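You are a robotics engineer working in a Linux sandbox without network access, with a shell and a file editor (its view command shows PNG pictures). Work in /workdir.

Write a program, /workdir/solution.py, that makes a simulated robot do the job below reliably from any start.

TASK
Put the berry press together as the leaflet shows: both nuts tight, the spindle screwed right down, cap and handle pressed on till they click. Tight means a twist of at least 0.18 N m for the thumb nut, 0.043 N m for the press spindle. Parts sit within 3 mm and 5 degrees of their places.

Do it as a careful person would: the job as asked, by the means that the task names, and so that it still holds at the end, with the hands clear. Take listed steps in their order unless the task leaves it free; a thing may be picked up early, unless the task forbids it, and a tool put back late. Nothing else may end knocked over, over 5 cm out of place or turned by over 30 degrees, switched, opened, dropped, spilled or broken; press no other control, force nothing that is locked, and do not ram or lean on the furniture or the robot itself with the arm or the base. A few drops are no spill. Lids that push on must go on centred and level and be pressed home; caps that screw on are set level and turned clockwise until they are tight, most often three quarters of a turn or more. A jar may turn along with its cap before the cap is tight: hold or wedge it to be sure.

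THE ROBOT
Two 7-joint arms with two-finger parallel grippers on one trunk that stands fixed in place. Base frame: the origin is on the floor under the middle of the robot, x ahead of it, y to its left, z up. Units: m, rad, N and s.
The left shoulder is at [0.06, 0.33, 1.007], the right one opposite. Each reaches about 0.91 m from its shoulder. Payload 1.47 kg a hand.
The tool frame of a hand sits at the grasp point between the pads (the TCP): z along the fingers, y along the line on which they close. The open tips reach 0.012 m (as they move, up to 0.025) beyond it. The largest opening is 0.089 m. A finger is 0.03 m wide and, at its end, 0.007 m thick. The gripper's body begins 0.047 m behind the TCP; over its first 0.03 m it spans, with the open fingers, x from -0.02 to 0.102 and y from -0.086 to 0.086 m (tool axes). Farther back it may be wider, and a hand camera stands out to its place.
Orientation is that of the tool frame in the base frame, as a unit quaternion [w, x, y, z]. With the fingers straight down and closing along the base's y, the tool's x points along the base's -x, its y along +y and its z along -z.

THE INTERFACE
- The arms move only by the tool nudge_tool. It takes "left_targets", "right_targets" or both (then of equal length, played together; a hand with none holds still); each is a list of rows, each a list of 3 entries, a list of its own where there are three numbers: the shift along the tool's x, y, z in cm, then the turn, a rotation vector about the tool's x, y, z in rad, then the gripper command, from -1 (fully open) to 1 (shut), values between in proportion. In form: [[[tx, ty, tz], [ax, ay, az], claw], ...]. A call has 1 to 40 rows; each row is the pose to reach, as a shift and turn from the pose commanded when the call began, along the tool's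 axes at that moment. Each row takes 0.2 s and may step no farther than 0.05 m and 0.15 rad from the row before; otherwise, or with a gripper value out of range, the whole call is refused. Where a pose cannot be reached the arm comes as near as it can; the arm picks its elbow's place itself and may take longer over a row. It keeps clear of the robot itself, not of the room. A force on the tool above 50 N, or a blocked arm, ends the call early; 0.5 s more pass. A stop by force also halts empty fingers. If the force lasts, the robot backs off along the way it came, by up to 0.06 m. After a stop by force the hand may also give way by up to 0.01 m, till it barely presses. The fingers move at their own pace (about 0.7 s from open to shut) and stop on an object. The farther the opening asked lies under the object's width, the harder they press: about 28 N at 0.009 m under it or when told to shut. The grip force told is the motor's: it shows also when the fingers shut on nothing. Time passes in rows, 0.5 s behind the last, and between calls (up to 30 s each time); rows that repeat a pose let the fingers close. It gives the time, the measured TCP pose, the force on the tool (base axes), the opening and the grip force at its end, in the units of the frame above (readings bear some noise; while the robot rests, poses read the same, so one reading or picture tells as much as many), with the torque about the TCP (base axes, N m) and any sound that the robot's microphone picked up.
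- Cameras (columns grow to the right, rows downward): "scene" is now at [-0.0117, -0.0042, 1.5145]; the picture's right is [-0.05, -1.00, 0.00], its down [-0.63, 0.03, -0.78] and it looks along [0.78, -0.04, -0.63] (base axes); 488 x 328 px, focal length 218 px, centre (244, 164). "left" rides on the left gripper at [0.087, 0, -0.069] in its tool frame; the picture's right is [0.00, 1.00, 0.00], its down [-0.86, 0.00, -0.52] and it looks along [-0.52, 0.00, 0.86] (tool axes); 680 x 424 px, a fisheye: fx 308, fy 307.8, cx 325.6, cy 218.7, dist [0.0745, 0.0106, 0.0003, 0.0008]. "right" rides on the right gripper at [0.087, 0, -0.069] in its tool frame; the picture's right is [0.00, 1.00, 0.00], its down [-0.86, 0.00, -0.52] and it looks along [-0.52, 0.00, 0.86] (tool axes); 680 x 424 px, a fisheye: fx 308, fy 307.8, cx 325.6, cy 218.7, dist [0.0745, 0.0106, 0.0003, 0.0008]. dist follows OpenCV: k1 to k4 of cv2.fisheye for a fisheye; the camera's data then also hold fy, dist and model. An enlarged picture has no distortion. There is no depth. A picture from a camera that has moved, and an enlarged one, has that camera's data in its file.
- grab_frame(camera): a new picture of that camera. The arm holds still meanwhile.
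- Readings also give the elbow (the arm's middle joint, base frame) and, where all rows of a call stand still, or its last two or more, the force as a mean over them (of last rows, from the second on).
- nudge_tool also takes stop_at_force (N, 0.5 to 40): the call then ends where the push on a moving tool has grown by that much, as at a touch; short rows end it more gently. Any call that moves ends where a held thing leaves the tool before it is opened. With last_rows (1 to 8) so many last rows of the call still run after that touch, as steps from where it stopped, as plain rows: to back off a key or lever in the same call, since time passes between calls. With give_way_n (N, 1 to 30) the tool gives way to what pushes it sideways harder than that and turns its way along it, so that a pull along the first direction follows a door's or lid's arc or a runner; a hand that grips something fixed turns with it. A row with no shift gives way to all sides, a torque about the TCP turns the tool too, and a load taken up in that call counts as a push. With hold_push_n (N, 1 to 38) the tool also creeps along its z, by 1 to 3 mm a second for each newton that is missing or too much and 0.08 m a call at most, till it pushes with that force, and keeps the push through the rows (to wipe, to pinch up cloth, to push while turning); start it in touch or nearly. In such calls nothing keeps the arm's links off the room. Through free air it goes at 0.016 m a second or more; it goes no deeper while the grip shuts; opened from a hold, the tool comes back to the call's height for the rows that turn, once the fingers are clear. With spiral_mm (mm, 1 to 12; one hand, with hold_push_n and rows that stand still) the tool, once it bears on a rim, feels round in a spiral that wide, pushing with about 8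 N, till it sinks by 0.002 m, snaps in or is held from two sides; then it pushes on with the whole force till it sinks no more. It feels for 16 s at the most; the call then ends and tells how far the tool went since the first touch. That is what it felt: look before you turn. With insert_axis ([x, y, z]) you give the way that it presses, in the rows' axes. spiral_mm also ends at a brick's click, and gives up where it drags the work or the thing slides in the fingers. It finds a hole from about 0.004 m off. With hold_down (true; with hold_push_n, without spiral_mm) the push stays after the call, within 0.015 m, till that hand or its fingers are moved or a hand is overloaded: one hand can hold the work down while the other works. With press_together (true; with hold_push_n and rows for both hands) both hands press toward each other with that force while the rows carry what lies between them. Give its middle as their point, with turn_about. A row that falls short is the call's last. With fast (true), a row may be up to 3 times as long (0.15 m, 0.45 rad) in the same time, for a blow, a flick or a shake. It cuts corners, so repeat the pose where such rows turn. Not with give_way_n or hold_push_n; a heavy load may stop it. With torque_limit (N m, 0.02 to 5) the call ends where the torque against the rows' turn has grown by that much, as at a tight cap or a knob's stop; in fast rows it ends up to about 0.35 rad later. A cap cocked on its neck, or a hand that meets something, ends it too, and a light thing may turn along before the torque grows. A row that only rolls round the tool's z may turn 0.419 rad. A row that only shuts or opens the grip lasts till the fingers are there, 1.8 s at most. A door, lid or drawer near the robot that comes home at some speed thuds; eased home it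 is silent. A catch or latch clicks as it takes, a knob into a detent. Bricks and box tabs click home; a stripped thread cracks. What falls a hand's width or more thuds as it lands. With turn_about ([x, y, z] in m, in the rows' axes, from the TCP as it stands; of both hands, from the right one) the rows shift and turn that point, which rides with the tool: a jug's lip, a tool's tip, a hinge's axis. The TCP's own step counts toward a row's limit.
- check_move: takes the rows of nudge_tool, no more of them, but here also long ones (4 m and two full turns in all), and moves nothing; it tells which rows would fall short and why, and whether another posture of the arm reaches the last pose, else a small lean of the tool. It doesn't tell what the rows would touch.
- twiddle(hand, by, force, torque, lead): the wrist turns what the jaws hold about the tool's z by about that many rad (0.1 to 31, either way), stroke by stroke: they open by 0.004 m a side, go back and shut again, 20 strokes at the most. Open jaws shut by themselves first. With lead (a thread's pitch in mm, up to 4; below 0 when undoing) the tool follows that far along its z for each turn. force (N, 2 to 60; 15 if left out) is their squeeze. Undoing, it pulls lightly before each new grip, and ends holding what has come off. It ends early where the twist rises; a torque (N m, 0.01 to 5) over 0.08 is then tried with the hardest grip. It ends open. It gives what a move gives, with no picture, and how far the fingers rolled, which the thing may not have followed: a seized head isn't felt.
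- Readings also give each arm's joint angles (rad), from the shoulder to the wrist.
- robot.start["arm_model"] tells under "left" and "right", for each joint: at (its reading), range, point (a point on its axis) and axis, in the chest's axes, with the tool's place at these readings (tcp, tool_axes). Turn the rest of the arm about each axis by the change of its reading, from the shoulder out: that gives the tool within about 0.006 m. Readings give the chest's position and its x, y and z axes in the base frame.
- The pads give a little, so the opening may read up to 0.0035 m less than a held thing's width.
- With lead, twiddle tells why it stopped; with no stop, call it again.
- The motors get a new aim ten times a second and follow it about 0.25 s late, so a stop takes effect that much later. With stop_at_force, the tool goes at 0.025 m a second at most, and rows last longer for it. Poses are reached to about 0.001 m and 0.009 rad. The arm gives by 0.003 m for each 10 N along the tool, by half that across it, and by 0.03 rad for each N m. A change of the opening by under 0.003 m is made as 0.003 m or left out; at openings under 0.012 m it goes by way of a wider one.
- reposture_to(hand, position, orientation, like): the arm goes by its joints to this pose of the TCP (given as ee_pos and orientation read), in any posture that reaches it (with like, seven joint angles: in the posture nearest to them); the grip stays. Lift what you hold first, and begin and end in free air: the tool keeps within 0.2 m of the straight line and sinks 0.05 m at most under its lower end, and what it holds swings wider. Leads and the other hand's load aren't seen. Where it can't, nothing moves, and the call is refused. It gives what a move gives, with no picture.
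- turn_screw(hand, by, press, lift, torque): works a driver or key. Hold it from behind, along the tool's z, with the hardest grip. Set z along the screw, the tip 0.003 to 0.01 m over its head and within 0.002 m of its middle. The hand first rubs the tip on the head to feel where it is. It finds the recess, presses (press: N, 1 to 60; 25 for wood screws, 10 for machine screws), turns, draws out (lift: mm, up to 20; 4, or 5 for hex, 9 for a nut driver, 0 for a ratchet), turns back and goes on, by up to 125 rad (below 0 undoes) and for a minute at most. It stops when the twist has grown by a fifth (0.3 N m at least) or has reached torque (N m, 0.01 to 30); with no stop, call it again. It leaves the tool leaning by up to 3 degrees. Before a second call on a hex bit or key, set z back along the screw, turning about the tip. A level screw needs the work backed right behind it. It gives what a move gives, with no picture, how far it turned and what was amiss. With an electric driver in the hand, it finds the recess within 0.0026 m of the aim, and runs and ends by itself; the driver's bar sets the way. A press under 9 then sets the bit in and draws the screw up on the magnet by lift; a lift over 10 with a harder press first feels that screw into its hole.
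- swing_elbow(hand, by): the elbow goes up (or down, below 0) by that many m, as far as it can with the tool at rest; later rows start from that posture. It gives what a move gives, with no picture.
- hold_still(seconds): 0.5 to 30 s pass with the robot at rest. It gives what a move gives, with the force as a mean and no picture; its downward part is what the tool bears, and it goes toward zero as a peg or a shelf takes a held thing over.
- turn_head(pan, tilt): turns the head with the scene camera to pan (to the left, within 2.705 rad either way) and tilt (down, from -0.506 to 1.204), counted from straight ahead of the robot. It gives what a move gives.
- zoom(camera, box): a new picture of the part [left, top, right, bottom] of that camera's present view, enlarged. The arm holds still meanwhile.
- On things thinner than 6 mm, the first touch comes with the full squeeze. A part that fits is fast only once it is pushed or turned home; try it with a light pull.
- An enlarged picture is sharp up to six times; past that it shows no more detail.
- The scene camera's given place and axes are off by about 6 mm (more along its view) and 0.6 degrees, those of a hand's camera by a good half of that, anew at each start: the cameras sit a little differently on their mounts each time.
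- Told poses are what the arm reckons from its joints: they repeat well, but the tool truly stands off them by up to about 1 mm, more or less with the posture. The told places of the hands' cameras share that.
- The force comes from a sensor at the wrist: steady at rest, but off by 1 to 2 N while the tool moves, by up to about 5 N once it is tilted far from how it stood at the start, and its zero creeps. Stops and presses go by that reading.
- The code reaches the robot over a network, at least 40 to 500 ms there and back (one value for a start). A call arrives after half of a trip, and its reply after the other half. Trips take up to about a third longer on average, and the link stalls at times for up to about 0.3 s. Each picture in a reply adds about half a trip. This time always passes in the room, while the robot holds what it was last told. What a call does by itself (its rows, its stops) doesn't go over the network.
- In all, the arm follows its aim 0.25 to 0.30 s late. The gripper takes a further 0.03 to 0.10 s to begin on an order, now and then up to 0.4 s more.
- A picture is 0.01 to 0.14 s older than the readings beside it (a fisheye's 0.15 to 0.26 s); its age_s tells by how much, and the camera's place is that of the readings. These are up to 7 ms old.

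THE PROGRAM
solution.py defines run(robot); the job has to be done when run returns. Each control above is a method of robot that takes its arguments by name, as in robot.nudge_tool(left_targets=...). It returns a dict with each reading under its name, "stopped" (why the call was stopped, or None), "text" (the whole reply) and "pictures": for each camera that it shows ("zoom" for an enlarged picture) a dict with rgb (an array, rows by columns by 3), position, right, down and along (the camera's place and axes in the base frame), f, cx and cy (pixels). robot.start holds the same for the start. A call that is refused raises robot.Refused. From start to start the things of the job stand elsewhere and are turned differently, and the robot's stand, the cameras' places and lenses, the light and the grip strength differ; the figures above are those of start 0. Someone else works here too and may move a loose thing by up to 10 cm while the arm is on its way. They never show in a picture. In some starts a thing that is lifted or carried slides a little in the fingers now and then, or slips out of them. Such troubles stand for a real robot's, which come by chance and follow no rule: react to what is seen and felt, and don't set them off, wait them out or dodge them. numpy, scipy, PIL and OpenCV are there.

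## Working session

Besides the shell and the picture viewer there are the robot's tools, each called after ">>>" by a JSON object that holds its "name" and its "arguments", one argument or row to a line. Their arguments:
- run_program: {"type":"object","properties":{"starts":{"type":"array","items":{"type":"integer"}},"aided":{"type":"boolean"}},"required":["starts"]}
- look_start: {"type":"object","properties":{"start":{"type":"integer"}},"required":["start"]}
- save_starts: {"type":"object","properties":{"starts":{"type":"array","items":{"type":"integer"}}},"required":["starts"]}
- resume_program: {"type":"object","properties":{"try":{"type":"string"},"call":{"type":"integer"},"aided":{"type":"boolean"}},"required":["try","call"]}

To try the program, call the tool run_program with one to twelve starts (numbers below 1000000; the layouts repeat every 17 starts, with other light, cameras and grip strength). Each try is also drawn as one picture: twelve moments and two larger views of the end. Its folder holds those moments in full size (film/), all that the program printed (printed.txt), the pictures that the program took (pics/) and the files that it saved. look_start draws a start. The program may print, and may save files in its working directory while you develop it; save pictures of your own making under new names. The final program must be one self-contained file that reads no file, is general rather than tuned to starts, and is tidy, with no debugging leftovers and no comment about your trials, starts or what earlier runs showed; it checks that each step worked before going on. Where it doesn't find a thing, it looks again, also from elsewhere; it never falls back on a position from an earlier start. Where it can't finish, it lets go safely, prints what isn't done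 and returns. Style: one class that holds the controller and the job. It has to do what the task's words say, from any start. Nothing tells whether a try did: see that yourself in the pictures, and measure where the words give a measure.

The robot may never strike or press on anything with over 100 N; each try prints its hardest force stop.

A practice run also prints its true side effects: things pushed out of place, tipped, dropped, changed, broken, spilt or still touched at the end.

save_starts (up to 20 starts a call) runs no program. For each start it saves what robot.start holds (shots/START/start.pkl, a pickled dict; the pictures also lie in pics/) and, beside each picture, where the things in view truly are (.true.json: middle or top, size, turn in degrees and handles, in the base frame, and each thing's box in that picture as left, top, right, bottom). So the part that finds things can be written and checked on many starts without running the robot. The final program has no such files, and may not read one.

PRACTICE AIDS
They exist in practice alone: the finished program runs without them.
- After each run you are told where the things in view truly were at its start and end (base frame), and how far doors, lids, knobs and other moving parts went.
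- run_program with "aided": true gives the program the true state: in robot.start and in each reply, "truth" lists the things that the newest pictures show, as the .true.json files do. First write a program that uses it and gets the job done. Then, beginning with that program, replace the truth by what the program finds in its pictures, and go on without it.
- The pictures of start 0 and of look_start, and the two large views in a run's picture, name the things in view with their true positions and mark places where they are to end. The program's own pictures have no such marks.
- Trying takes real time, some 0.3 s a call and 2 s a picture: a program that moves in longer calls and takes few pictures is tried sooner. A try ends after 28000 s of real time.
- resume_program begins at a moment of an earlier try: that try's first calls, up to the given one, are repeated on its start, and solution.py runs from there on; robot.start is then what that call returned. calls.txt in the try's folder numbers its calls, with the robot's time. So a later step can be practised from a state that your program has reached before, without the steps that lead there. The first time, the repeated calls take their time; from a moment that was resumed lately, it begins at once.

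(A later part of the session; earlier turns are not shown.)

```bash
cd /workdir; cat dev/p5_robot.py
```

```text
class BerryPress:
    """Drives both arms and puts the berry press together.

    A step that goes wrong raises RuntimeError; the part is then looked for and the step is tried again."""

    def __init__(self, robot):
        self.robot = robot
        self.reading = dict(robot.start)
        self.lens = {hand: {key: robot.start["pictures"][hand][key] for key in ("f", "cx", "cy", "dist")} for hand in SHOULDERS}
        self.gap = {hand: WIDEST for hand in SHOULDERS}
        self.mount = {hand: MOUNT for hand in SHOULDERS}
        self.hand = None        # the hand at work; the other one is parked
        self.load = None        # the part in that hand, and its pose in the tool's frame
        self.span = 0.0         # the opening at which it was gripped
        self.tone = {}          # the table's colour in each camera
        self.table = None       # the height of the table's top
        self.top = None         # its outline
        self.things = {}        # the poses of all that stands on it
        self.hosts = {}         # for a thing that sits in or on another one, that one's name
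        self.lost = {}          # the things that have to be looked for, and where they were last
        self.sounds = []        # what has been heard

    # ------------------------------------------------------------ moving

    def call(self, control, **arguments):
        reply = getattr(self.robot, control)(**arguments)
        self.reading.update(reply)
        self.sounds.append(reply.get("heard") or "")
        return reply

    def tool(self):
        w, x, y, z = self.reading[self.hand + "_orientation"]
        return pose(self.reading[self.hand + "_ee_pos"], Rotation.from_quat([x, y, z, w]).as_rotvec())

    def force(self):
        return np.array(self.reading[self.hand + "_ft_force"])

    def opening(self):
        return self.reading[self.hand + "_opening"]

    def route(self, ways, step, turn_step=0.14, dwell=1):
        """The tool's poses on straight lines from where it is through the given poses."""
        roll = self.reading[self.hand + "_joint angles"][6] * (1 if self.hand == "left" else -1)
        here, poses = coordinates(self.hand, self.tool(), roll), []
        for way in ways:
            there = coordinates(self.hand, way)
            change = there - here
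            count = int(max(norm(change[:3]) / step, np.hypot(change[3], norm(change[4:])) / turn_step)) + 1
            poses += [upright(c[:3], c[3], c[4:]) for c in np.linspace(here, there, count + 1)[1:]] + [way] * dwell
            here = there
        return poses

    def rows(self, poses):
        claw = float(np.clip(1 - 2 * self.gap[self.hand] / WIDEST, -1, 1))
        rows, turn = [], np.zeros(3)
        for step in inv(self.tool()) @ np.array(poses):
            short = turn_of(step)
            turn = min(short, short - 2 * np.pi * unit(short), key=lambda option: norm(option - turn))
            rows.append([(step[:3, 3] * 100).tolist(), turn.tolist(), claw])
        return {self.hand + "_targets": rows}

    def play(self, poses, **options):
        """Runs the poses as rows; gives the reason for a stop, or None."""
        for first in range(0, len(poses), 40):
            stopped = self.call("nudge_tool", **self.rows(poses[first:first + 40]), **options)["stopped"]
            if self.load and ("left the tool" in (stopped or "") or self.opening() < self.span / 2):
                name, self.load = self.load[0], None
                self.lost[name] = self.tool()[:3, 3]
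                raise RuntimeError(f"the {name} slipped out of the fingers")
            if stopped:
                return stopped
        return None

    def move(self, *ways, step=0.045):
        stopped = self.play(self.route(ways, step))
        if stopped:
            raise RuntimeError(stopped)

    def feel(self, goal, force, step=0.004):
        """Moves toward the goal until something is touched; gives whether it was."""
        stopped = self.play(self.route([goal], step, dwell=0), stop_at_force=force)
        if stopped and "as was asked" not in stopped:
            raise RuntimeError(stopped)
        return bool(stopped)

    def set_fingers(self, gap):
        self.gap[self.hand] = min(gap, WIDEST)
        self.play([self.tool()] * 2)

    def use(self, hand):
        """Parks the hand at work, if it is another one, and goes on with this one."""
        if self.hand not in (None, hand):
            self.park()
        self.hand = hand

    def park(self):
        self.travel(upright(SHOULDERS[self.hand] * [1, 1.4, 1] + [0.36, 0, 0.09], 0.0))

    # ------------------------------------------------------------ keeping clear

    def cloud(self, *without):
        """Points on all the things that stand about, but for those named; the lowest first."""
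        points = np.vstack([np.zeros((0, 3))] + [apply(T, surface(kind_of(name))[:, :3])
                                                 for name, T in self.things.items() if name not in without])
        return points[np.argsort(points[:, 2])]

    def carried(self):
        """The solids of the part in the hand, in the tool's frame."""
        return placed(MODELS[kind_of(self.load[0])]["solids"], self.load[1]) if self.load else []

    def clearance(self, hand, T, opening, cloud, carried=()):
        """The least room between the hand at T (with the solids that it carries) and the cloud or the table."""
        room = np.inf
        for solid in placed([*finger_solids(opening), *HAND_BODY, *carried], T) + [forearm_solid(hand, T)]:
            bottom = lowest(solid)
            near = cloud[bisect.bisect(cloud[:, 2], bottom - 0.03):]
            near = near[(near - solid["T"][:3, 3]) ** 2 @ np.ones(3) < (norm(solid["half"]) + 0.03) ** 2]
            room = min(room, bottom - (self.table or 0) + 2 * MM, distance(near, [solid]).min() if len(near) else room)
        return room

    def travel(self, goal):
        """Goes to the goal by the lowest way that is clear."""
        hand, start, cloud = self.hand, self.tool(), self.cloud()
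        carried, opening = self.carried(), self.opening() if self.load else max(self.opening(), self.gap[hand])
        ends = [self.clearance(hand, T, opening, cloud, carried) for T in (start, goal)]
        best = None
        for height in np.arange(min(start[2, 3], goal[2, 3]), max(1.17, start[2, 3] + 0.01), 0.035):
            ways = [drawn_in(hand, moved(T, UP * (height - T[2, 3]))) for T in (start, goal) if height > T[2, 3] + MM]
            ways.append(goal)
            spare = np.inf
            for T in self.route(ways, 0.02, 0.2, dwell=0):
                need = min([0.025] + [max(room, 0) + 0.25 * norm(T[:2, 3] - end[:2, 3]) + 0.03 * norm(turn_of(inv(end) @ T))
                                      - 1.5 * MM for room, end in zip(ends, (start, goal))])
                spare = min(spare, self.clearance(hand, T, opening, cloud, carried) - need)
                if best and spare <= best[0]:
                    break
            else:
                best = spare, ways
            if best[0] >= 0:
                break
        self.move(*best[1])

    # ------------------------------------------------------------ looking

    def picture(self, box):
        """An enlarged picture from the working hand's camera."""
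        hand = self.hand
        shot = self.call("zoom", camera=hand, box=[int(round(edge)) for edge in box])["pictures"]["zoom"]
        axes = Rotation.from_matrix(np.array([shot["right"], shot["down"], shot["along"]]).T)
        tool, rgb = pose(self.tool()[:3, 3], axes.as_rotvec()) @ inv(pose(turn=turn_of(MOUNT))), np.asarray(shot["rgb"])
        return dict(camera=hand, rgb=rgb, soft=cv2.GaussianBlur(rgb.astype(np.float32), (0, 0), 0.8), f=shot["f"],
                    centre=np.array([shot["cx"], shot["cy"]]) - 0.5, tool=tool, T=tool @ self.mount[hand],
                    fingers=placed(finger_solids(self.opening()), inv(self.mount[hand])),
                    load=placed(self.carried(), inv(self.mount[hand])))

    def look_at(self, points, margin=0.01):
        """An enlarged picture from the working hand that takes in the points."""
        seen, lens = apply(inv(self.tool() @ self.mount[self.hand]), points), self.lens[self.hand]
        angle = np.arctan2(np.hypot(seen[:, 0], seen[:, 1]), seen[:, 2])[:, None]
        bent = angle * (1 + sum(k * angle ** (2 * n + 2) for n, k in enumerate(lens["dist"])))
        pixels = np.clip(unit(seen[:, :2]) * bent * lens["f"] + [lens["cx"], lens["cy"]], (70, 0), (590, 424))
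        middle, size = (pixels.max(0) + pixels.min(0)) / 2, np.ptp(pixels, axis=0).max() / 2
        size = max(size + margin * lens["f"] / np.linalg.norm(seen, axis=1).mean(), 60)
        half = np.minimum(size, np.minimum(middle, (680, 424) - middle).clip(20))
        return self.picture(np.clip([*(middle - half), *(middle + half)], 0, [680, 424, 680, 424]))

    def points_of(self, name):
        return apply(self.things[name], surface(kind_of(name))[:200, :3])

    def covers(self, view, *without):
        """The solids that may hide something in a view, in its camera's frame."""
        solids = view["fingers"] + view["load"]
        for name, T in self.things.items():
            seen_as = inv(view["T"]) @ T
            if name not in without:
                solids += [solid for solid in placed(MODELS[kind_of(name)]["solids"], seen_as) if in_sight(view, solid)]
        return solids

    def prepare(self, view, *without):
        """Sorts the pixels by paint, and marks those that the known things explain."""
        if "maps" not in view:
            view["maps"] = paint_maps(view, self.tone[view["camera"]])
        view["free"] = np.ones(view["rgb"].shape[:2], np.float32)
        blank(view, self.covers(view, *without))

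    def fit(self, name, T, views, reach, lift=1.5 * MM, tilt=0.004, spin=0.1, without=()):
        """The pose near T at which the thing's edges fit the views, and how much of its outline was found."""
        covers = {id(view): self.covers(view, name, *without) for view in views}
        x, support = align(MODELS[kind_of(name)], views, lambda x, view: inv(view["T"]) @ moved(T, x[:3], x[3:]),
                           [reach, reach, lift, tilt, tilt, spin], reach, lambda view: covers[id(view)])
        return moved(T, x[:3], x[3:]), support

    def family(self, name):
        """A thing and all that sits in or on it."""
        return [name] + [member for part, host in self.hosts.items() if host == name for member in self.family(part)]

    def note(self, name, T):
        """Takes a thing's new pose; what sits in or on it goes along."""
        change = T @ inv(self.things.setdefault(name, T))
        self.things.update({member: change @ self.things[member] for member in self.family(name)})

    def forget(self, name):
        self.hosts.pop(name, None)
        return self.things.pop(name, None)

    def vacant(self, name, host, seats):
        """The poses of those seats that no other part of the kind has taken."""
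        others = [T for other, T in self.things.items() if other != name and kind_of(other) == kind_of(name)]
        poses = [self.things[host] @ seat for seat in seats] if host in self.things else []
        return [T for T in poses if all(norm((T - other)[:3, 3]) > 0.025 for other in others)]

    def best_fit(self, name, guessed, without, lift=2 * MM):
        """The best of some pairs of a guessed pose and a view, once fitted: its merit from 0 to 1, and its pose."""
        kind, best = kind_of(name), (0.0, None)
        reach = max(4 * MM, 0.09 * np.abs(surface(kind)[:, :2]).max())
        for T, view in guessed:
            for _ in range(2):
                T, support = self.fit(name, T, [view], reach, lift, without=without)
            best = max(best, (support * likeness(kind, view, T)[0], T), key=lambda guess: guess[0])
        return best

    def search(self, name, views, rests, without=(), table=None):
        """The best place for the thing on the table that one of the views shows: its merit and its pose."""
        found = []
        for view in views:
            self.prepare(view, name, *without)
            for rest, period in rests:
                found += [(*guess, view) for guess in guesses(kind_of(name), rest, period, view, table or self.table)[:3]]
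        found.sort(key=lambda guess: -guess[0])
        return self.best_fit(name, [guess[1:] for guess in found[:6 + 2 * len(rests)]], without, 0.012 if table else 2 * MM)

    def spot(self, name, views, least, every_way=False):
        """Searches the views for a loose part, on the table or where it may sit; notes it if it is found."""
        kind = kind_of(name)
        options = [(*self.search(name, views, RESTS[kind] if every_way else RESTS[kind][:1]), None)]
        for host, seats, _ in [places[kind] for places in ((STANDS, SEATS) if every_way else (STANDS,)) if kind in places]:
            for view in views:
                self.prepare(view, name, *self.family(self.hosts.get(host, host)))
            merit, T = self.best_fit(name, itertools.product(self.vacant(name, host, seats), views), ())
            options.append((1.4 * merit, T, host))
        merit, T, host = max(options, key=lambda option: option[0])
        log('    spot', name, ['%.2f' % option[0] for option in options], T is not None and show(T))
        if merit > least:
            self.things[name] = T
            if host:
                self.hosts[name] = host

    def spot_stand(self, name, views):
        """Searches the views for the rack or the block, which may have been moved with what stands in them."""
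        members = self.family(name)
        shape = "full rack" if name == "rack" and (len(members) > 5 or name not in self.things) else name
        merit, T = self.search(shape, views, RESTS[shape], members)
        log('    spot stand', name, '%.2f' % merit, T is not None and show(T))
        if merit > 0.35:
            before = self.things.get(name, T)
            self.note(name, min(turned(T, RESTS[shape][0][1]), key=lambda option: norm(option - before)))
        return merit > 0.35

    # ------------------------------------------------------------ getting to know the table

    def overview(self, hand, x, y):
        """A picture from high over this point of the table."""
        self.use(hand)
        if not self.load:
            self.gap[hand] = WIDEST
        self.travel(drawn_in(hand, upright((x, y, 1.09), 0.0, (0.45, 0))))
        return self.picture((121, 0, 531, 290))

    def sweep(self, x):
        """Pictures of the whole table, from a row of points at that distance."""
        views = []
        for hand, side in ("left", 1), ("right", -1):
            views += [self.overview(hand, x, side * y) for y in (0.42, 0.12)]
            self.tone.setdefault(hand, table_tone(views[-2:]))
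        return views

    def find_pan(self, views):
        """The bowl gives the pan's middle; the posts give its turn, and the spout which way round it is."""
        members = self.family("pan")
        for height in [self.table] if self.table else [0.74, 0.71, 0.77, 0.68, 0.80]:
            merit, bowl = self.search("bowl", views, [(EYE, 0)], members, height)
            if merit > 0.15:
                view = min(views, key=lambda view: norm(project(view, apply(inv(view["T"]), bowl[:3, 3])) - view["centre"]))
                fits = [self.fit("pan", bowl @ at(degrees=degrees), [view], 6 * MM, 0.01, without=members)
                        for degrees in range(0, 180, 5)]
                T, support = max(fits, key=lambda fit: fit[1])
                if support > (0.6 if len(members) < 4 else 0.4):
                    spout = [sum(likeness("spout", view, turn)[0] for view in views) for turn in turned(T, 180)]
                    self.note("pan", turned(T, 180)[np.argmax(spout)])
                    self.table = self.table or T[2, 3]
                    return True
        return False

    def find_leaflet(self, views):
        """The leaflet stands in the way of the arms and shows pictures of the parts, so it has to be known."""
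        for view in views:
            self.prepare(view, "leaflet")
        shifts, found = np.mgrid[-0.3:0.3:0.012, -0.4:0.4:0.012, 0:1].reshape(3, -1).T, []
        for yaw in np.arange(-0.7, 0.7, 0.05):
            T = flat(0.85, 0, self.table, yaw)
            scores = sum(likeness("leaflet", view, T, shifts) for view in views)
            found.append((scores.max(), moved(T, shifts[scores.argmax()])))
        fits = [self.fit("leaflet", T, views, 0.025) for _, T in sorted(found, key=lambda guess: -guess[0])[:4]]
        self.things["leaflet"] = self.fit("leaflet", max(fits, key=lambda fit: fit[1])[0], views, 0.008)[0]

    def find_top(self, views):
        spots = np.mgrid[0.2:1.1:0.01, -0.9:0.9:0.01, 0:1].T[0] + UP * self.table
        bare = np.zeros(spots.shape[:2], bool)
        for view in views:
            where = project(view, apply(inv(view["T"]), spots)).astype(np.float32)
            bare |= cv2.remap(cv2.blur(view["maps"]["table"], (9, 9)), where, None, cv2.INTER_NEAREST) > 0.9
        pieces, _ = ndimage.label(bare)
        self.top = spatial.ConvexHull(spots[pieces == np.bincount(pieces[bare]).argmax(), :2]).equations

    def inside_top(self, points):
        """How far inside the table's edge each point lies."""
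        return -(np.asarray(points)[..., :2] @ self.top[:, :2].T + self.top[:, 2]).max(-1)

    def find_things(self, views):
        """Finds what is still missing, the surest matches first; gives whether all is known now."""
        if "rack" not in self.things and self.spot_stand("rack", views):
            self.things.update(zip(STAVES, (self.things["rack"] @ slot for slot in RACK_SLOTS)))
            self.hosts.update(dict.fromkeys(STAVES, "rack"))
        if "block" not in self.things:
            self.spot_stand("block", views)
        parts = ["yoke", "hoop", "ram", "cap", "handle", *NUTS, "sieve", "spindle"]
        for least, name in itertools.product((0.45, 0.3), parts):
            if name not in self.things:
                self.spot(name, views, least)
        return all(name in self.things for name in ["rack", "block", *parts])

    def survey(self):
        """Finds the table and all things on it, from further viewpoints where need be; gives the pictures."""
        self.use("right")
        self.park()
        views = []
        for x in 0.56, 0.46, 0.66:
            latest = self.sweep(x)
            views += latest
            if "pan" not in self.things and self.find_pan(latest):
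                self.find_top(latest)
                self.find_leaflet(latest[1::2])
            if "pan" in self.things and self.find_things(latest):
                break
        if "pan" not in self.things or "rack" not in self.things:
            raise RuntimeError("the pan and the rack were not both found")
        return views
```

```bash
cd /workdir; cat dev/p6_job.py
```

```text
    def room_at(self, points, *without, avoid=()):
        """How far, seen from above, each point lies from all things and from the table's edge."""
        taken = spatial.cKDTree(np.vstack([self.cloud(*without), *avoid])[:, :2])
        return np.minimum(taken.query(points[..., :2], distance_upper_bound=0.1)[0], self.inside_top(points))

    def touch_table(self):
        """Feels the table's height with the fingertips, at a free spot near the pan."""
        hand, cloud = self.hand, self.cloud()
        spots = np.mgrid[0.3:0.8:0.02, -0.6:0.6:0.02, 0:1].reshape(3, -1).T + UP * self.table
        spots = spots[self.room_at(spots) > 0.045]
        poses = np.array([upright(spot + UP * (fingertip(0) + 0.018), bearing(hand, spot)) for spot in spots])
        costs = strain(hand, poses, 0, self.table) + np.linalg.norm(spots - self.things["pan"][:3, 3], axis=1)
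        for T in poses[np.argsort(costs)[:np.isfinite(costs).sum()]]:
            if self.clearance(hand, T, 0, cloud) > 0.019:
                self.gap[hand] = 0
                self.travel(T)
                if self.feel(moved(T, -UP * 0.035), 2.5, step=0.002):
                    self.table = self.tool()[2, 3] - fingertip(0)
                    self.move(moved(T, UP * 0.02))
                    return
        raise RuntimeError("the table was not felt")

    def calibrate(self, hand):
        """Finds how the camera sits on the hand, from pictures of the pan with the wrist rolled four ways."""
        self.use(hand)
        self.touch_table()
        self.gap[hand], views, pan = WIDEST, [], self.things["pan"]
        above = drawn_in(hand, upright(pan[:3, 3] + UP * 0.28, 0), 0.95)[:3, 3]
        for roll in -2.2, -0.75, 0.75, 2.2:
            self.travel(upright(above, bearing(hand, above) + roll))
            views.append(self.look_at(apply(pan, ring(115, FLOOR)[:, :3]), 0.02))
        pan, mount = flat(*pan[:2, 3], self.table, yaw_of(pan)), self.mount[hand]
        for reach in 9 * MM, 4 * MM, 2 * MM, 1.5 * MM:
            def poses(x):
                return moved(mount, x[:3], x[3:6]), moved(pan, (*x[6:8], 0), x[8:])

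            def seen_as(x, view):
                camera, thing = poses(x)
                return inv(view["tool"] @ camera) @ thing

            x, support = align(MODELS["pan"], views, seen_as, [0.004] * 3 + [0.007] * 3 + [0.01, 0.01, 0.003, 0.003, 0.03],
                               reach, lambda view: view["fingers"])
            mount, pan = poses(x)
        if support < 0.6:
            raise RuntimeError(f"the {hand} camera could not be calibrated")
        self.mount[hand], self.things["pan"] = mount, flat(*pan[:2, 3], self.table, yaw_of(pan))

    def refine(self, views):
        """Fits all things anew to older views, now that the cameras' places are known."""
        for view in views:
            view["T"] = view["tool"] @ self.mount[view["camera"]]
        for name in [name for name in self.things if name != "pan" and name not in self.hosts]:
            shape, T = "full rack" if name == "rack" else name, resting(kind_of(name), self.things[name], self.table)
            for reach in 8 * MM, 3 * MM:
                T, _ = self.fit(shape, T, views, reach, lift=0.5 * MM, without=self.family(name))
            self.note(name, T)

    # ------------------------------------------------------------ keeping track of things

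    def locate(self, name, reach=4 * MM):
        """Looks closely at a thing and brings its pose up to date; gives False if it had to be searched for."""
        view = self.look_at(self.points_of(name), reach + 0.008)
        lift = 1.5 * MM if name in ("pan", "yoke", "hoop") else 0.3 * MM
        tilt = 0.04 if name == "spindle" else 0.004
        best = 0.0, None
        for shift in [0 * UP] + [heading(angle) * 1.7 * reach for angle in np.arange(6) * np.pi / 3]:
            T = self.fit(name, moved(self.things[name], shift), [view], reach, lift, tilt)[0]
            T, support = self.fit(name, T, [view], 1.5 * MM, lift, tilt)
            best = max(best, (support - 10 * norm(shift), T), key=lambda fit: fit[0])
            if best[0] > 0.68:
                break
        log('    locate', name, '%.2f' % best[0])
        if best[0] > 0.42:
            self.note(name, best[1])
            return True
        self.lost[name] = self.things[name][:3, 3]
        self.look_for(name)
        return False

    def look_for(self, name):
        """Searches for a lost thing, near where it was and then all over the table."""
        x, y, _ = self.lost[name]
        hand = self.hand if self.load else "left" if y > 0 else "right"
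        spots = [(hand, x - 0.08, y), (hand, x, y + 0.08), (hand, x - 0.14, y - 0.08)]
        if not self.load:
            spots += [(hand, x, side * y) for hand, side in (("left", 1), ("right", -1))
                      for x, y in ((0.56, 0.42), (0.56, 0.12), (0.42, 0.27), (0.68, 0.2))]
        for number, spot in enumerate(spots):
            views = [self.overview(*spot)]
            if number < 3:
                views.append(self.look_at(ring(130, 0, flat(x, y, self.table))[:, :3]))
            if self.find_one(name, views):
                del self.lost[name]
                return
        raise RuntimeError(f"the {name} was not found")

    def find_one(self, name, views):
        if name == "pan":
            return self.find_pan(views)
        if name in ("rack", "block"):
            return self.spot_stand(name, views)
        self.forget(name)
        if kind_of(name) in STANDS:
            self.spot_stand(STANDS[kind_of(name)][0], views)
        self.spot(name, views, 0.28, every_way=True)
        return name in self.things

    def check_load(self):
        """Looks how the part sits between the fingers, and allows for it where it has slid or swung."""
        name, held = self.load
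        shape, camera, pivot = MODELS[kind_of(name)], inv(self.mount[self.hand]), at(z=17)
        view = self.look_at(apply(self.tool() @ held, surface(kind_of(name))[:200, :3]), 0.018)

        def fitted(start, spread, penalty):
            def slid(x):
                return pivot @ pose(x[:3], x[3:]) @ inv(pivot) @ start

            for reach in max(1.5 * MM, 1.5 * spread[0], 0.03 * spread[2]), 1.5 * MM:
                x, support = align(shape, [view], lambda x, view: camera @ slid(x),
                                   [spread[0], 0.4 * MM, spread[1], 0.008, spread[2], 0.008], reach, lambda view: view["fingers"])
                start = slid(x)
            log('    load', penalty, rel(inv(pivot) @ start @ inv(held) @ pivot), '%.2f' % support)
            return support - penalty, start

        fits = [(fitted(held, (0.3 * MM, 0.3 * MM, 0.005), 0)[0], held), fitted(held, (0.3 * MM, 0.3 * MM, 0.1), 0.05),
                fitted(held, (3 * MM, 3 * MM, 0.1), 0.12)]
        if max(fit[0] for fit in fits) < 0.55:
            fits += [fitted(pivot @ pose((0, 0, slide), (0, swung, 0)) @ inv(pivot) @ held, (3 * MM, 3 * MM, 0.1), 0.16)
                     for slide in (0, 7 * MM) for swung in (-0.4, -0.2, 0, 0.2, 0.4) if slide or swung]
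        self.load = name, max(fits, key=lambda fit: fit[0])[1]

    # ------------------------------------------------------------ taking and setting down

    def reaches(self, hand, ways):
        """Asks the robot whether the hand gets through these poses."""
        self.use(hand)
        try:
            reply = self.call("check_move", **self.rows(self.route(ways, 0.3, 0.7, dwell=0)[:40]))
        except self.robot.Refused:
            return False
        return "short" not in reply["text"]

    def fits_in(self, hand, T, opening, cloud):
        """Whether the open hand has room at T and on its way there."""
        return all(self.clearance(hand, backed(T, back), opening, cloud) > 2.5 * MM for back in (0, 0.03, 0.06))

    def plans(self, name, goals, final, rise):
        """Ways to take a part to one of the goals in one grip, the easiest first."""
        kind, cloud = kind_of(name), self.cloud(name)
        starts, options, found = turned(self.things[name], SYMMETRY[kind]), [], []
        for hand, (grip, width, cost) in itertools.product(SHOULDERS, grips(kind, final)):
            taking = strain(hand, starts @ grip, width + ROOM, self.table)
            if taking.min() < np.inf:
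                setting = strain(hand, goals @ grip, width + ROOM, self.table, rise) + np.linspace(0, 0.3, len(goals)) * (not final)
                cost += 0.1 * (hand != self.hand)
                options.append((cost + taking.min() + setting.min(), cost, hand, grip, width, taking, setting))

        def easiest(poses, costs):
            for index in np.argsort(costs)[:min(np.isfinite(costs).sum(), 14)]:
                if self.fits_in(hand, poses[index] @ grip, width + ROOM, cloud):
                    return poses[index], costs[index]
            return None, np.inf

        for least, cost, hand, grip, width, taking, setting in sorted(options, key=lambda option: option[0])[:400]:
            found.sort(key=lambda plan: plan[0])
            while found and found[0][0] <= least:
                yield found.pop(0)[1:]
            if least < np.inf:
                start, taken = easiest(starts, taking)
                goal, set_down = easiest(goals, setting) if start is not None else (None, np.inf)
                if goal is not None:
                    found.append((cost + taken + set_down, hand, start, grip, width, goal))
        yield from (plan[1:] for plan in sorted(found, key=lambda plan: plan[0]))

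    def take(self, name, goals, final, depth=0.0):
        """Grips a part in a way that suits one of the goals; gives that goal, or None if no grip does."""
        for hand, start, grip, width, goal in itertools.islice(self.plans(name, goals, final, depth + 0.02), 12):
            over = [drawn_in(hand, moved(T @ grip, UP * 0.1)) for T in (start, goal)]
            if self.reaches(hand, [over[0], start @ grip, *over, moved(goal @ grip, UP * (depth + 0.005)), goal @ grip]):
                self.things[name] = start
                self.grip(name, grip, width)
                return goal
        return None

    def grip(self, name, grip, width):
        self.gap[self.hand], planned = width + ROOM, self.things[name] @ grip
        self.travel(drawn_in(self.hand, backed(planned, 0.06), 0.985))
        if not self.locate(name):
            raise RuntimeError(f"the {name} has been moved")
        found = self.things[name] @ grip
        T = moved(planned, (found - planned)[:3, 3], (0, 0, yaw_of(found @ inv(planned))))
        self.move(backed(T, 0.03), step=0.02)
        self.feel(T, 5, step=0.005)
        if norm(self.tool()[:3, 3] - T[:3, 3]) > 2.5 * MM:
            raise RuntimeError(f"the fingers did not get to the {name}")
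        self.set_fingers(0)
        if not max(width - 4.5 * MM, 1.5 * MM) < self.opening() < width + 3 * MM:
            self.set_fingers(width + ROOM)
            raise RuntimeError(f"the fingers did not close on the {name}")
        self.load, self.span = (name, moved(inv(grip), (inv(self.tool()) @ T)[:3, 3] * [1, 0, 1])), self.opening()
        self.forget(name)

    def lift(self, height):
        if self.feel(drawn_in(self.hand, moved(self.tool(), UP * height), 0.995), 18, step=0.005):
            raise RuntimeError(f"the {self.load[0]} is stuck")

    def let_go(self, host=None):
        name, held = self.load
        self.things[name], self.load = self.tool() @ held, None
        if host:
            self.hosts[name] = host
        self.set_fingers(self.span + ROOM + 2 * MM)
        self.move(drawn_in(self.hand, backed(self.tool(), 0.05), 0.99), step=0.02)

    def lower_into(self, host, seat, depth):
        """Lowers the part in the hand to its seat, a pose in the host's frame, feeling round for it if it catches."""
        def tool_for(rise):
            return moved(self.things[host] @ seat @ inv(self.load[1]), UP * rise)

        def seated(force):
            touched = self.feel(tool_for(-0.008 - 0.0005 * force), force, step=0.002)
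            log('OFF', self.load[0], touched, rel(inv(self.things[host] @ seat) @ self.tool() @ self.load[1]))
            return (self.tool() - tool_for(0))[2, 3] < 3.5 * MM

        for attempt in range(4):
            self.travel(drawn_in(self.hand, tool_for(depth + 0.018), 0.99))
            self.check_load()
            if not self.locate(host):
                continue
            self.move(tool_for(depth + 0.012), tool_for(depth + 0.005), step=0.01)
            if norm((self.tool() - tool_for(0))[:2, 3]) > 3 * MM:
                break
            if seated(4) or seated(8):
                return
            if attempt:
                self.play([self.tool()] * 3, hold_push_n=7, spiral_mm=2 + attempt, insert_axis=(-self.tool()[2, :3]).tolist())
                if seated(5):
                    return
            self.lift((tool_for(depth + 0.015) - self.tool())[2, 3])
        raise RuntimeError(f"the {self.load[0]} did not go into its place")

    def deliver(self, goal, host, depth):
        """Sets the part in the hand down at the goal, on the table or in a host."""
        if host:
            self.lower_into(host, inv(self.things[host]) @ goal, depth)
        else:
            self.travel(moved(goal @ inv(self.load[1]), UP * 0.03))
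            self.check_load()
            self.move(moved(goal @ inv(self.load[1]), UP * 0.01), step=0.01)
            self.feel(moved(goal @ inv(self.load[1]), -UP * 0.012), 3, step=0.002)
        name = self.load[0]
        self.let_go(host)
        self.things[name] = moved(goal, (self.things[name] - goal)[:3, 3] * [1, 1, 0])

    def places_for(self, name, rest, period, avoid=()):
        """Poses in which the part can lie on the table that way with room around it, and that room."""
        rest = resting(kind_of(name), moved(rest, -rest[:3, 3]), self.table)
        turns = [flat(yaw=yaw) @ rest for yaw in np.radians(range(0, period or 1, 30))]
        spots = np.mgrid[0.3:0.8:0.025, -0.55:0.55:0.025, 0:1].reshape(3, -1).T
        points = np.array([apply(T, surface(kind_of(name))[:50, :3]) for T in turns])
        rooms = self.room_at(points[:, None] + spots[:, None], name, avoid=avoid).min(-1)
        return [(moved(turns[turn], spots[spot]), min(rooms[turn, spot], 0.06)) for turn, spot in np.argwhere(rooms > 0.02)]

    def carry(self, name, places, host=None, depth=0.0):
        """Carries a part to one of the places, in whatever grip; gives whether there was one."""
        goals = [goal for T in places for goal in (turned(T, SYMMETRY[kind_of(name)] or 30) if T[2, 2] > 0.99 else [T])]
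        goal = self.take(name, np.array(goals), False, depth) if goals else None
        if goal is not None:
            self.lift(0.04)
            self.deliver(goal, host, depth)
        return goal is not None

    def stage(self, name, goals):
        """Moves a part to where a hand can take it in a grip that suits the goals, or at least nearer to that."""
        kind = kind_of(name)
        finishers = [(hand, grip, width) for hand in SHOULDERS for grip, width, _ in grips(kind, True)
                     if strain(hand, goals @ grip, width + ROOM, self.table).min() < np.inf]

        def handiest(places):
            poses = np.array([turned(T, SYMMETRY[kind] or 30) for T, _ in places]).reshape(-1, 4, 4)
            costs = np.min([strain(hand, poses @ grip, width + ROOM, self.table) for hand, grip, width in finishers], axis=0)
            costs = costs.reshape(len(places), -1).min(1) - [10 * room for _, room in places]
            return [places[index][0] for index in np.argsort(costs)[:min(np.isfinite(costs).sum(), 150)]]

        host, seats, depth = STANDS.get(kind, (None, [], 0))
        places = [(T, 0) for T in self.vacant(name, host, seats)] if host else self.places_for(name, *RESTS[kind][0])
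        places = [(T, room) for T, room in places if norm((T - self.things[name])[:3, 3]) > 0.02]
        if finishers and places and self.carry(name, handiest(places), host, depth * MM):
            return
        for rest, period in RESTS[kind] if host else RESTS[kind][::-1]:
            if rest[2, 2] > -0.9:
                places = sorted(self.places_for(name, rest, period), key=lambda place: norm(place[0][:2, 3] - [0.5, 0]) - 20 * place[1])
                if self.carry(name, [T for T, _ in places[:300]]):
                    return
        raise RuntimeError(f"no grip was found on the {name}")

    def put_away(self):
        """Sets the part in the hand down again, in its stand or on a free part of the table."""
        (name, held), cloud = self.load, self.cloud()
        host, seats, depth = STANDS.get(kind_of(name), (None, [], 0))
        options = [(0.0, T, host, depth * MM) for T in self.vacant(name, host, seats)]
        for number, (rest, period) in enumerate(RESTS[kind_of(name)]):
            options += [(1 + number - 10 * room + norm((T - self.tool())[:2, 3]), T, None, 0)
                        for T, room in self.places_for(name, rest, period)]
        options = sorted(options, key=lambda option: option[0])
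        for _, T, host, depth in options:
            goals = turned(T, SYMMETRY[kind_of(name)] or 30)
            costs = strain(self.hand, goals @ inv(held), self.span + ROOM, self.table)
            if costs.min() < np.inf and self.fits_in(self.hand, goals[costs.argmin()] @ inv(held), self.span + ROOM, cloud):
                return self.deliver(goals[costs.argmin()], host, depth)
        raise RuntimeError(f"there is no room to set the {name} down")

    # ------------------------------------------------------------ bringing the pan within reach

    def shortfall(self, pan):
        """By how much the arms are too short for the work on a pan that stands there."""
        def lack(hand, place):
            return max(stretch(hand, upright((pan @ place)[:3, 3], 0)) - 0.965, 0) * (UPPER_ARM + FOREARM)

        staves = max(lack("left", at(degrees=45 * k) @ at(SLOT, 0, 215)) for k in range(8))
        nuts = sum(min(lack(hand, at(side * POST, 0, 260)) for hand in SHOULDERS) for side in (1, -1))
        return staves + nuts + lack("right", at(z=305))

    def wall_grips(self):
        """For each way that the pan can be pulled, a hand and its pose with the fingers astride a slot's outer wall."""
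        pan, cloud, found = self.things["pan"], self.cloud(), []
        cloud = cloud[cloud[:, 2] > pan[2, 3] + 0.08]
        for slot in SLOTS:
            poses = turned(pan @ slot @ at(7.4, 0, 3, 90), 180) @ DOWN @ at(z=-25)
            options = [(cost, hand, T) for hand in SHOULDERS for cost, T in zip(strain(hand, poses, ROOM, self.table), poses)]
            for cost, hand, T in sorted(options, key=lambda option: option[0]):
                if cost < np.inf and self.clearance(hand, T, ROOM, cloud) > 3 * MM:
                    found.append((yaw_of(pan @ slot), cost, hand, T))
                    break
        return found

    def best_pull(self):
        """The straight pull that does most good: the hand, its grip, the shift, and the loose parts in the way."""
        pan, best = self.things["pan"], None
        trees = {name: spatial.cKDTree(apply(T, surface(kind_of(name))[:, :3])[:, :2]) for name, T in self.things.items()
                 if name != "pan" and name not in self.hosts}
        body, feet = self.points_of("pan")[:, :2], apply(pan, ring(110, 0, count=12)[:, :3])
        body = np.vstack([body, apply(pan, ring(116, 0, count=8, arc=(-22.5, 337.5))[:, :3])[:, :2]])
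        rims, now = self.wall_grips(), {name: tree.query(body)[0].min() for name, tree in trees.items()}

        for way in np.radians(range(0, 360, 6)):
            near = [(abs(wrap(way - rim[0])) * 2 + 0.3 * rim[1], *rim[2:]) for rim in rims if abs(wrap(way - rim[0])) < 0.4]
            blocking = set()
            for length in np.arange(0.01, 0.25, 0.01) if near else ():
                effort, hand, grip = min(near, key=lambda rim: rim[0])
                shift = heading(way) * length
                ahead = np.vstack([body, apply(grip, [(x, y, 0) for x in (-0.015, 0.015) for y in (-0.014, 0.014)])[:, :2]])
                rooms = {name: tree.query(ahead + shift[:2])[0].min() for name, tree in trees.items()}
                blocking |= {name for name in rooms if rooms[name] < min(0.018, now[name] - MM)}
                if blocking & {"rack", "block", "leaflet"} or self.inside_top(feet + shift).min() < 0.02:
                    break
                crowding = sum(max(0.045 - rooms[name], 0) for name in rooms if name not in blocking)
                cost = 60 * self.shortfall(moved(pan, shift)) + 0.3 * effort + length + 0.4 * len(blocking) + 8 * crowding
                if cost < (best[0] if best else 60 * self.shortfall(pan)):
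                    best = cost, hand, grip, shift, set(blocking)
        return best and best[1:]

    def pull_pan(self, hand, grip, shift):
        self.use(hand)
        self.gap[hand], grip = 0.008, inv(self.things["pan"]) @ grip
        self.travel(drawn_in(hand, backed(self.things["pan"] @ grip, 0.07)))
        if not self.locate("pan"):
            raise RuntimeError("the pan has been moved")
        T = self.things["pan"] @ grip
        self.move(backed(T, 0.025), step=0.02)
        self.feel(T, 5)
        self.set_fingers(0)
        start = self.tool()
        self.move(moved(start, unit(shift) * 0.01), step=0.004)
        give = moved(start, unit(shift) * 0.01)[:3, 3] - self.tool()[:3, 3]
        try:
            self.move(moved(start, unit(shift) * 0.01), moved(start, shift), step=0.006)
        finally:
            self.move(moved(self.tool(), -give), step=0.004)
            self.note("pan", moved(self.things["pan"], (self.tool() - start)[:3, 3] * [1, 1, 0]))
            self.set_fingers(0.008)
            self.move(backed(self.tool(), 0.07), step=0.02)
        self.locate("pan", 8 * MM)

    def bring_pan_near(self):
        for _ in range(3):
            pull = self.best_pull()
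            if not pull:
                return
            hand, grip, shift, blocking = pull
            way = [self.points_of("pan") + share * shift for share in (0.5, 1, 1.3)]
            for name in blocking:
                places = self.places_for(name, self.things[name], SYMMETRY[kind_of(name)], way)
                places.sort(key=lambda place: norm((place[0] - self.things[name])[:3, 3]) - 8 * place[1])
                if not self.carry(name, [T for T, _ in places[:20]]):
                    raise RuntimeError(f"the {name} could not be moved out of the pan's way")
            self.pull_pan(hand, grip, shift)
```

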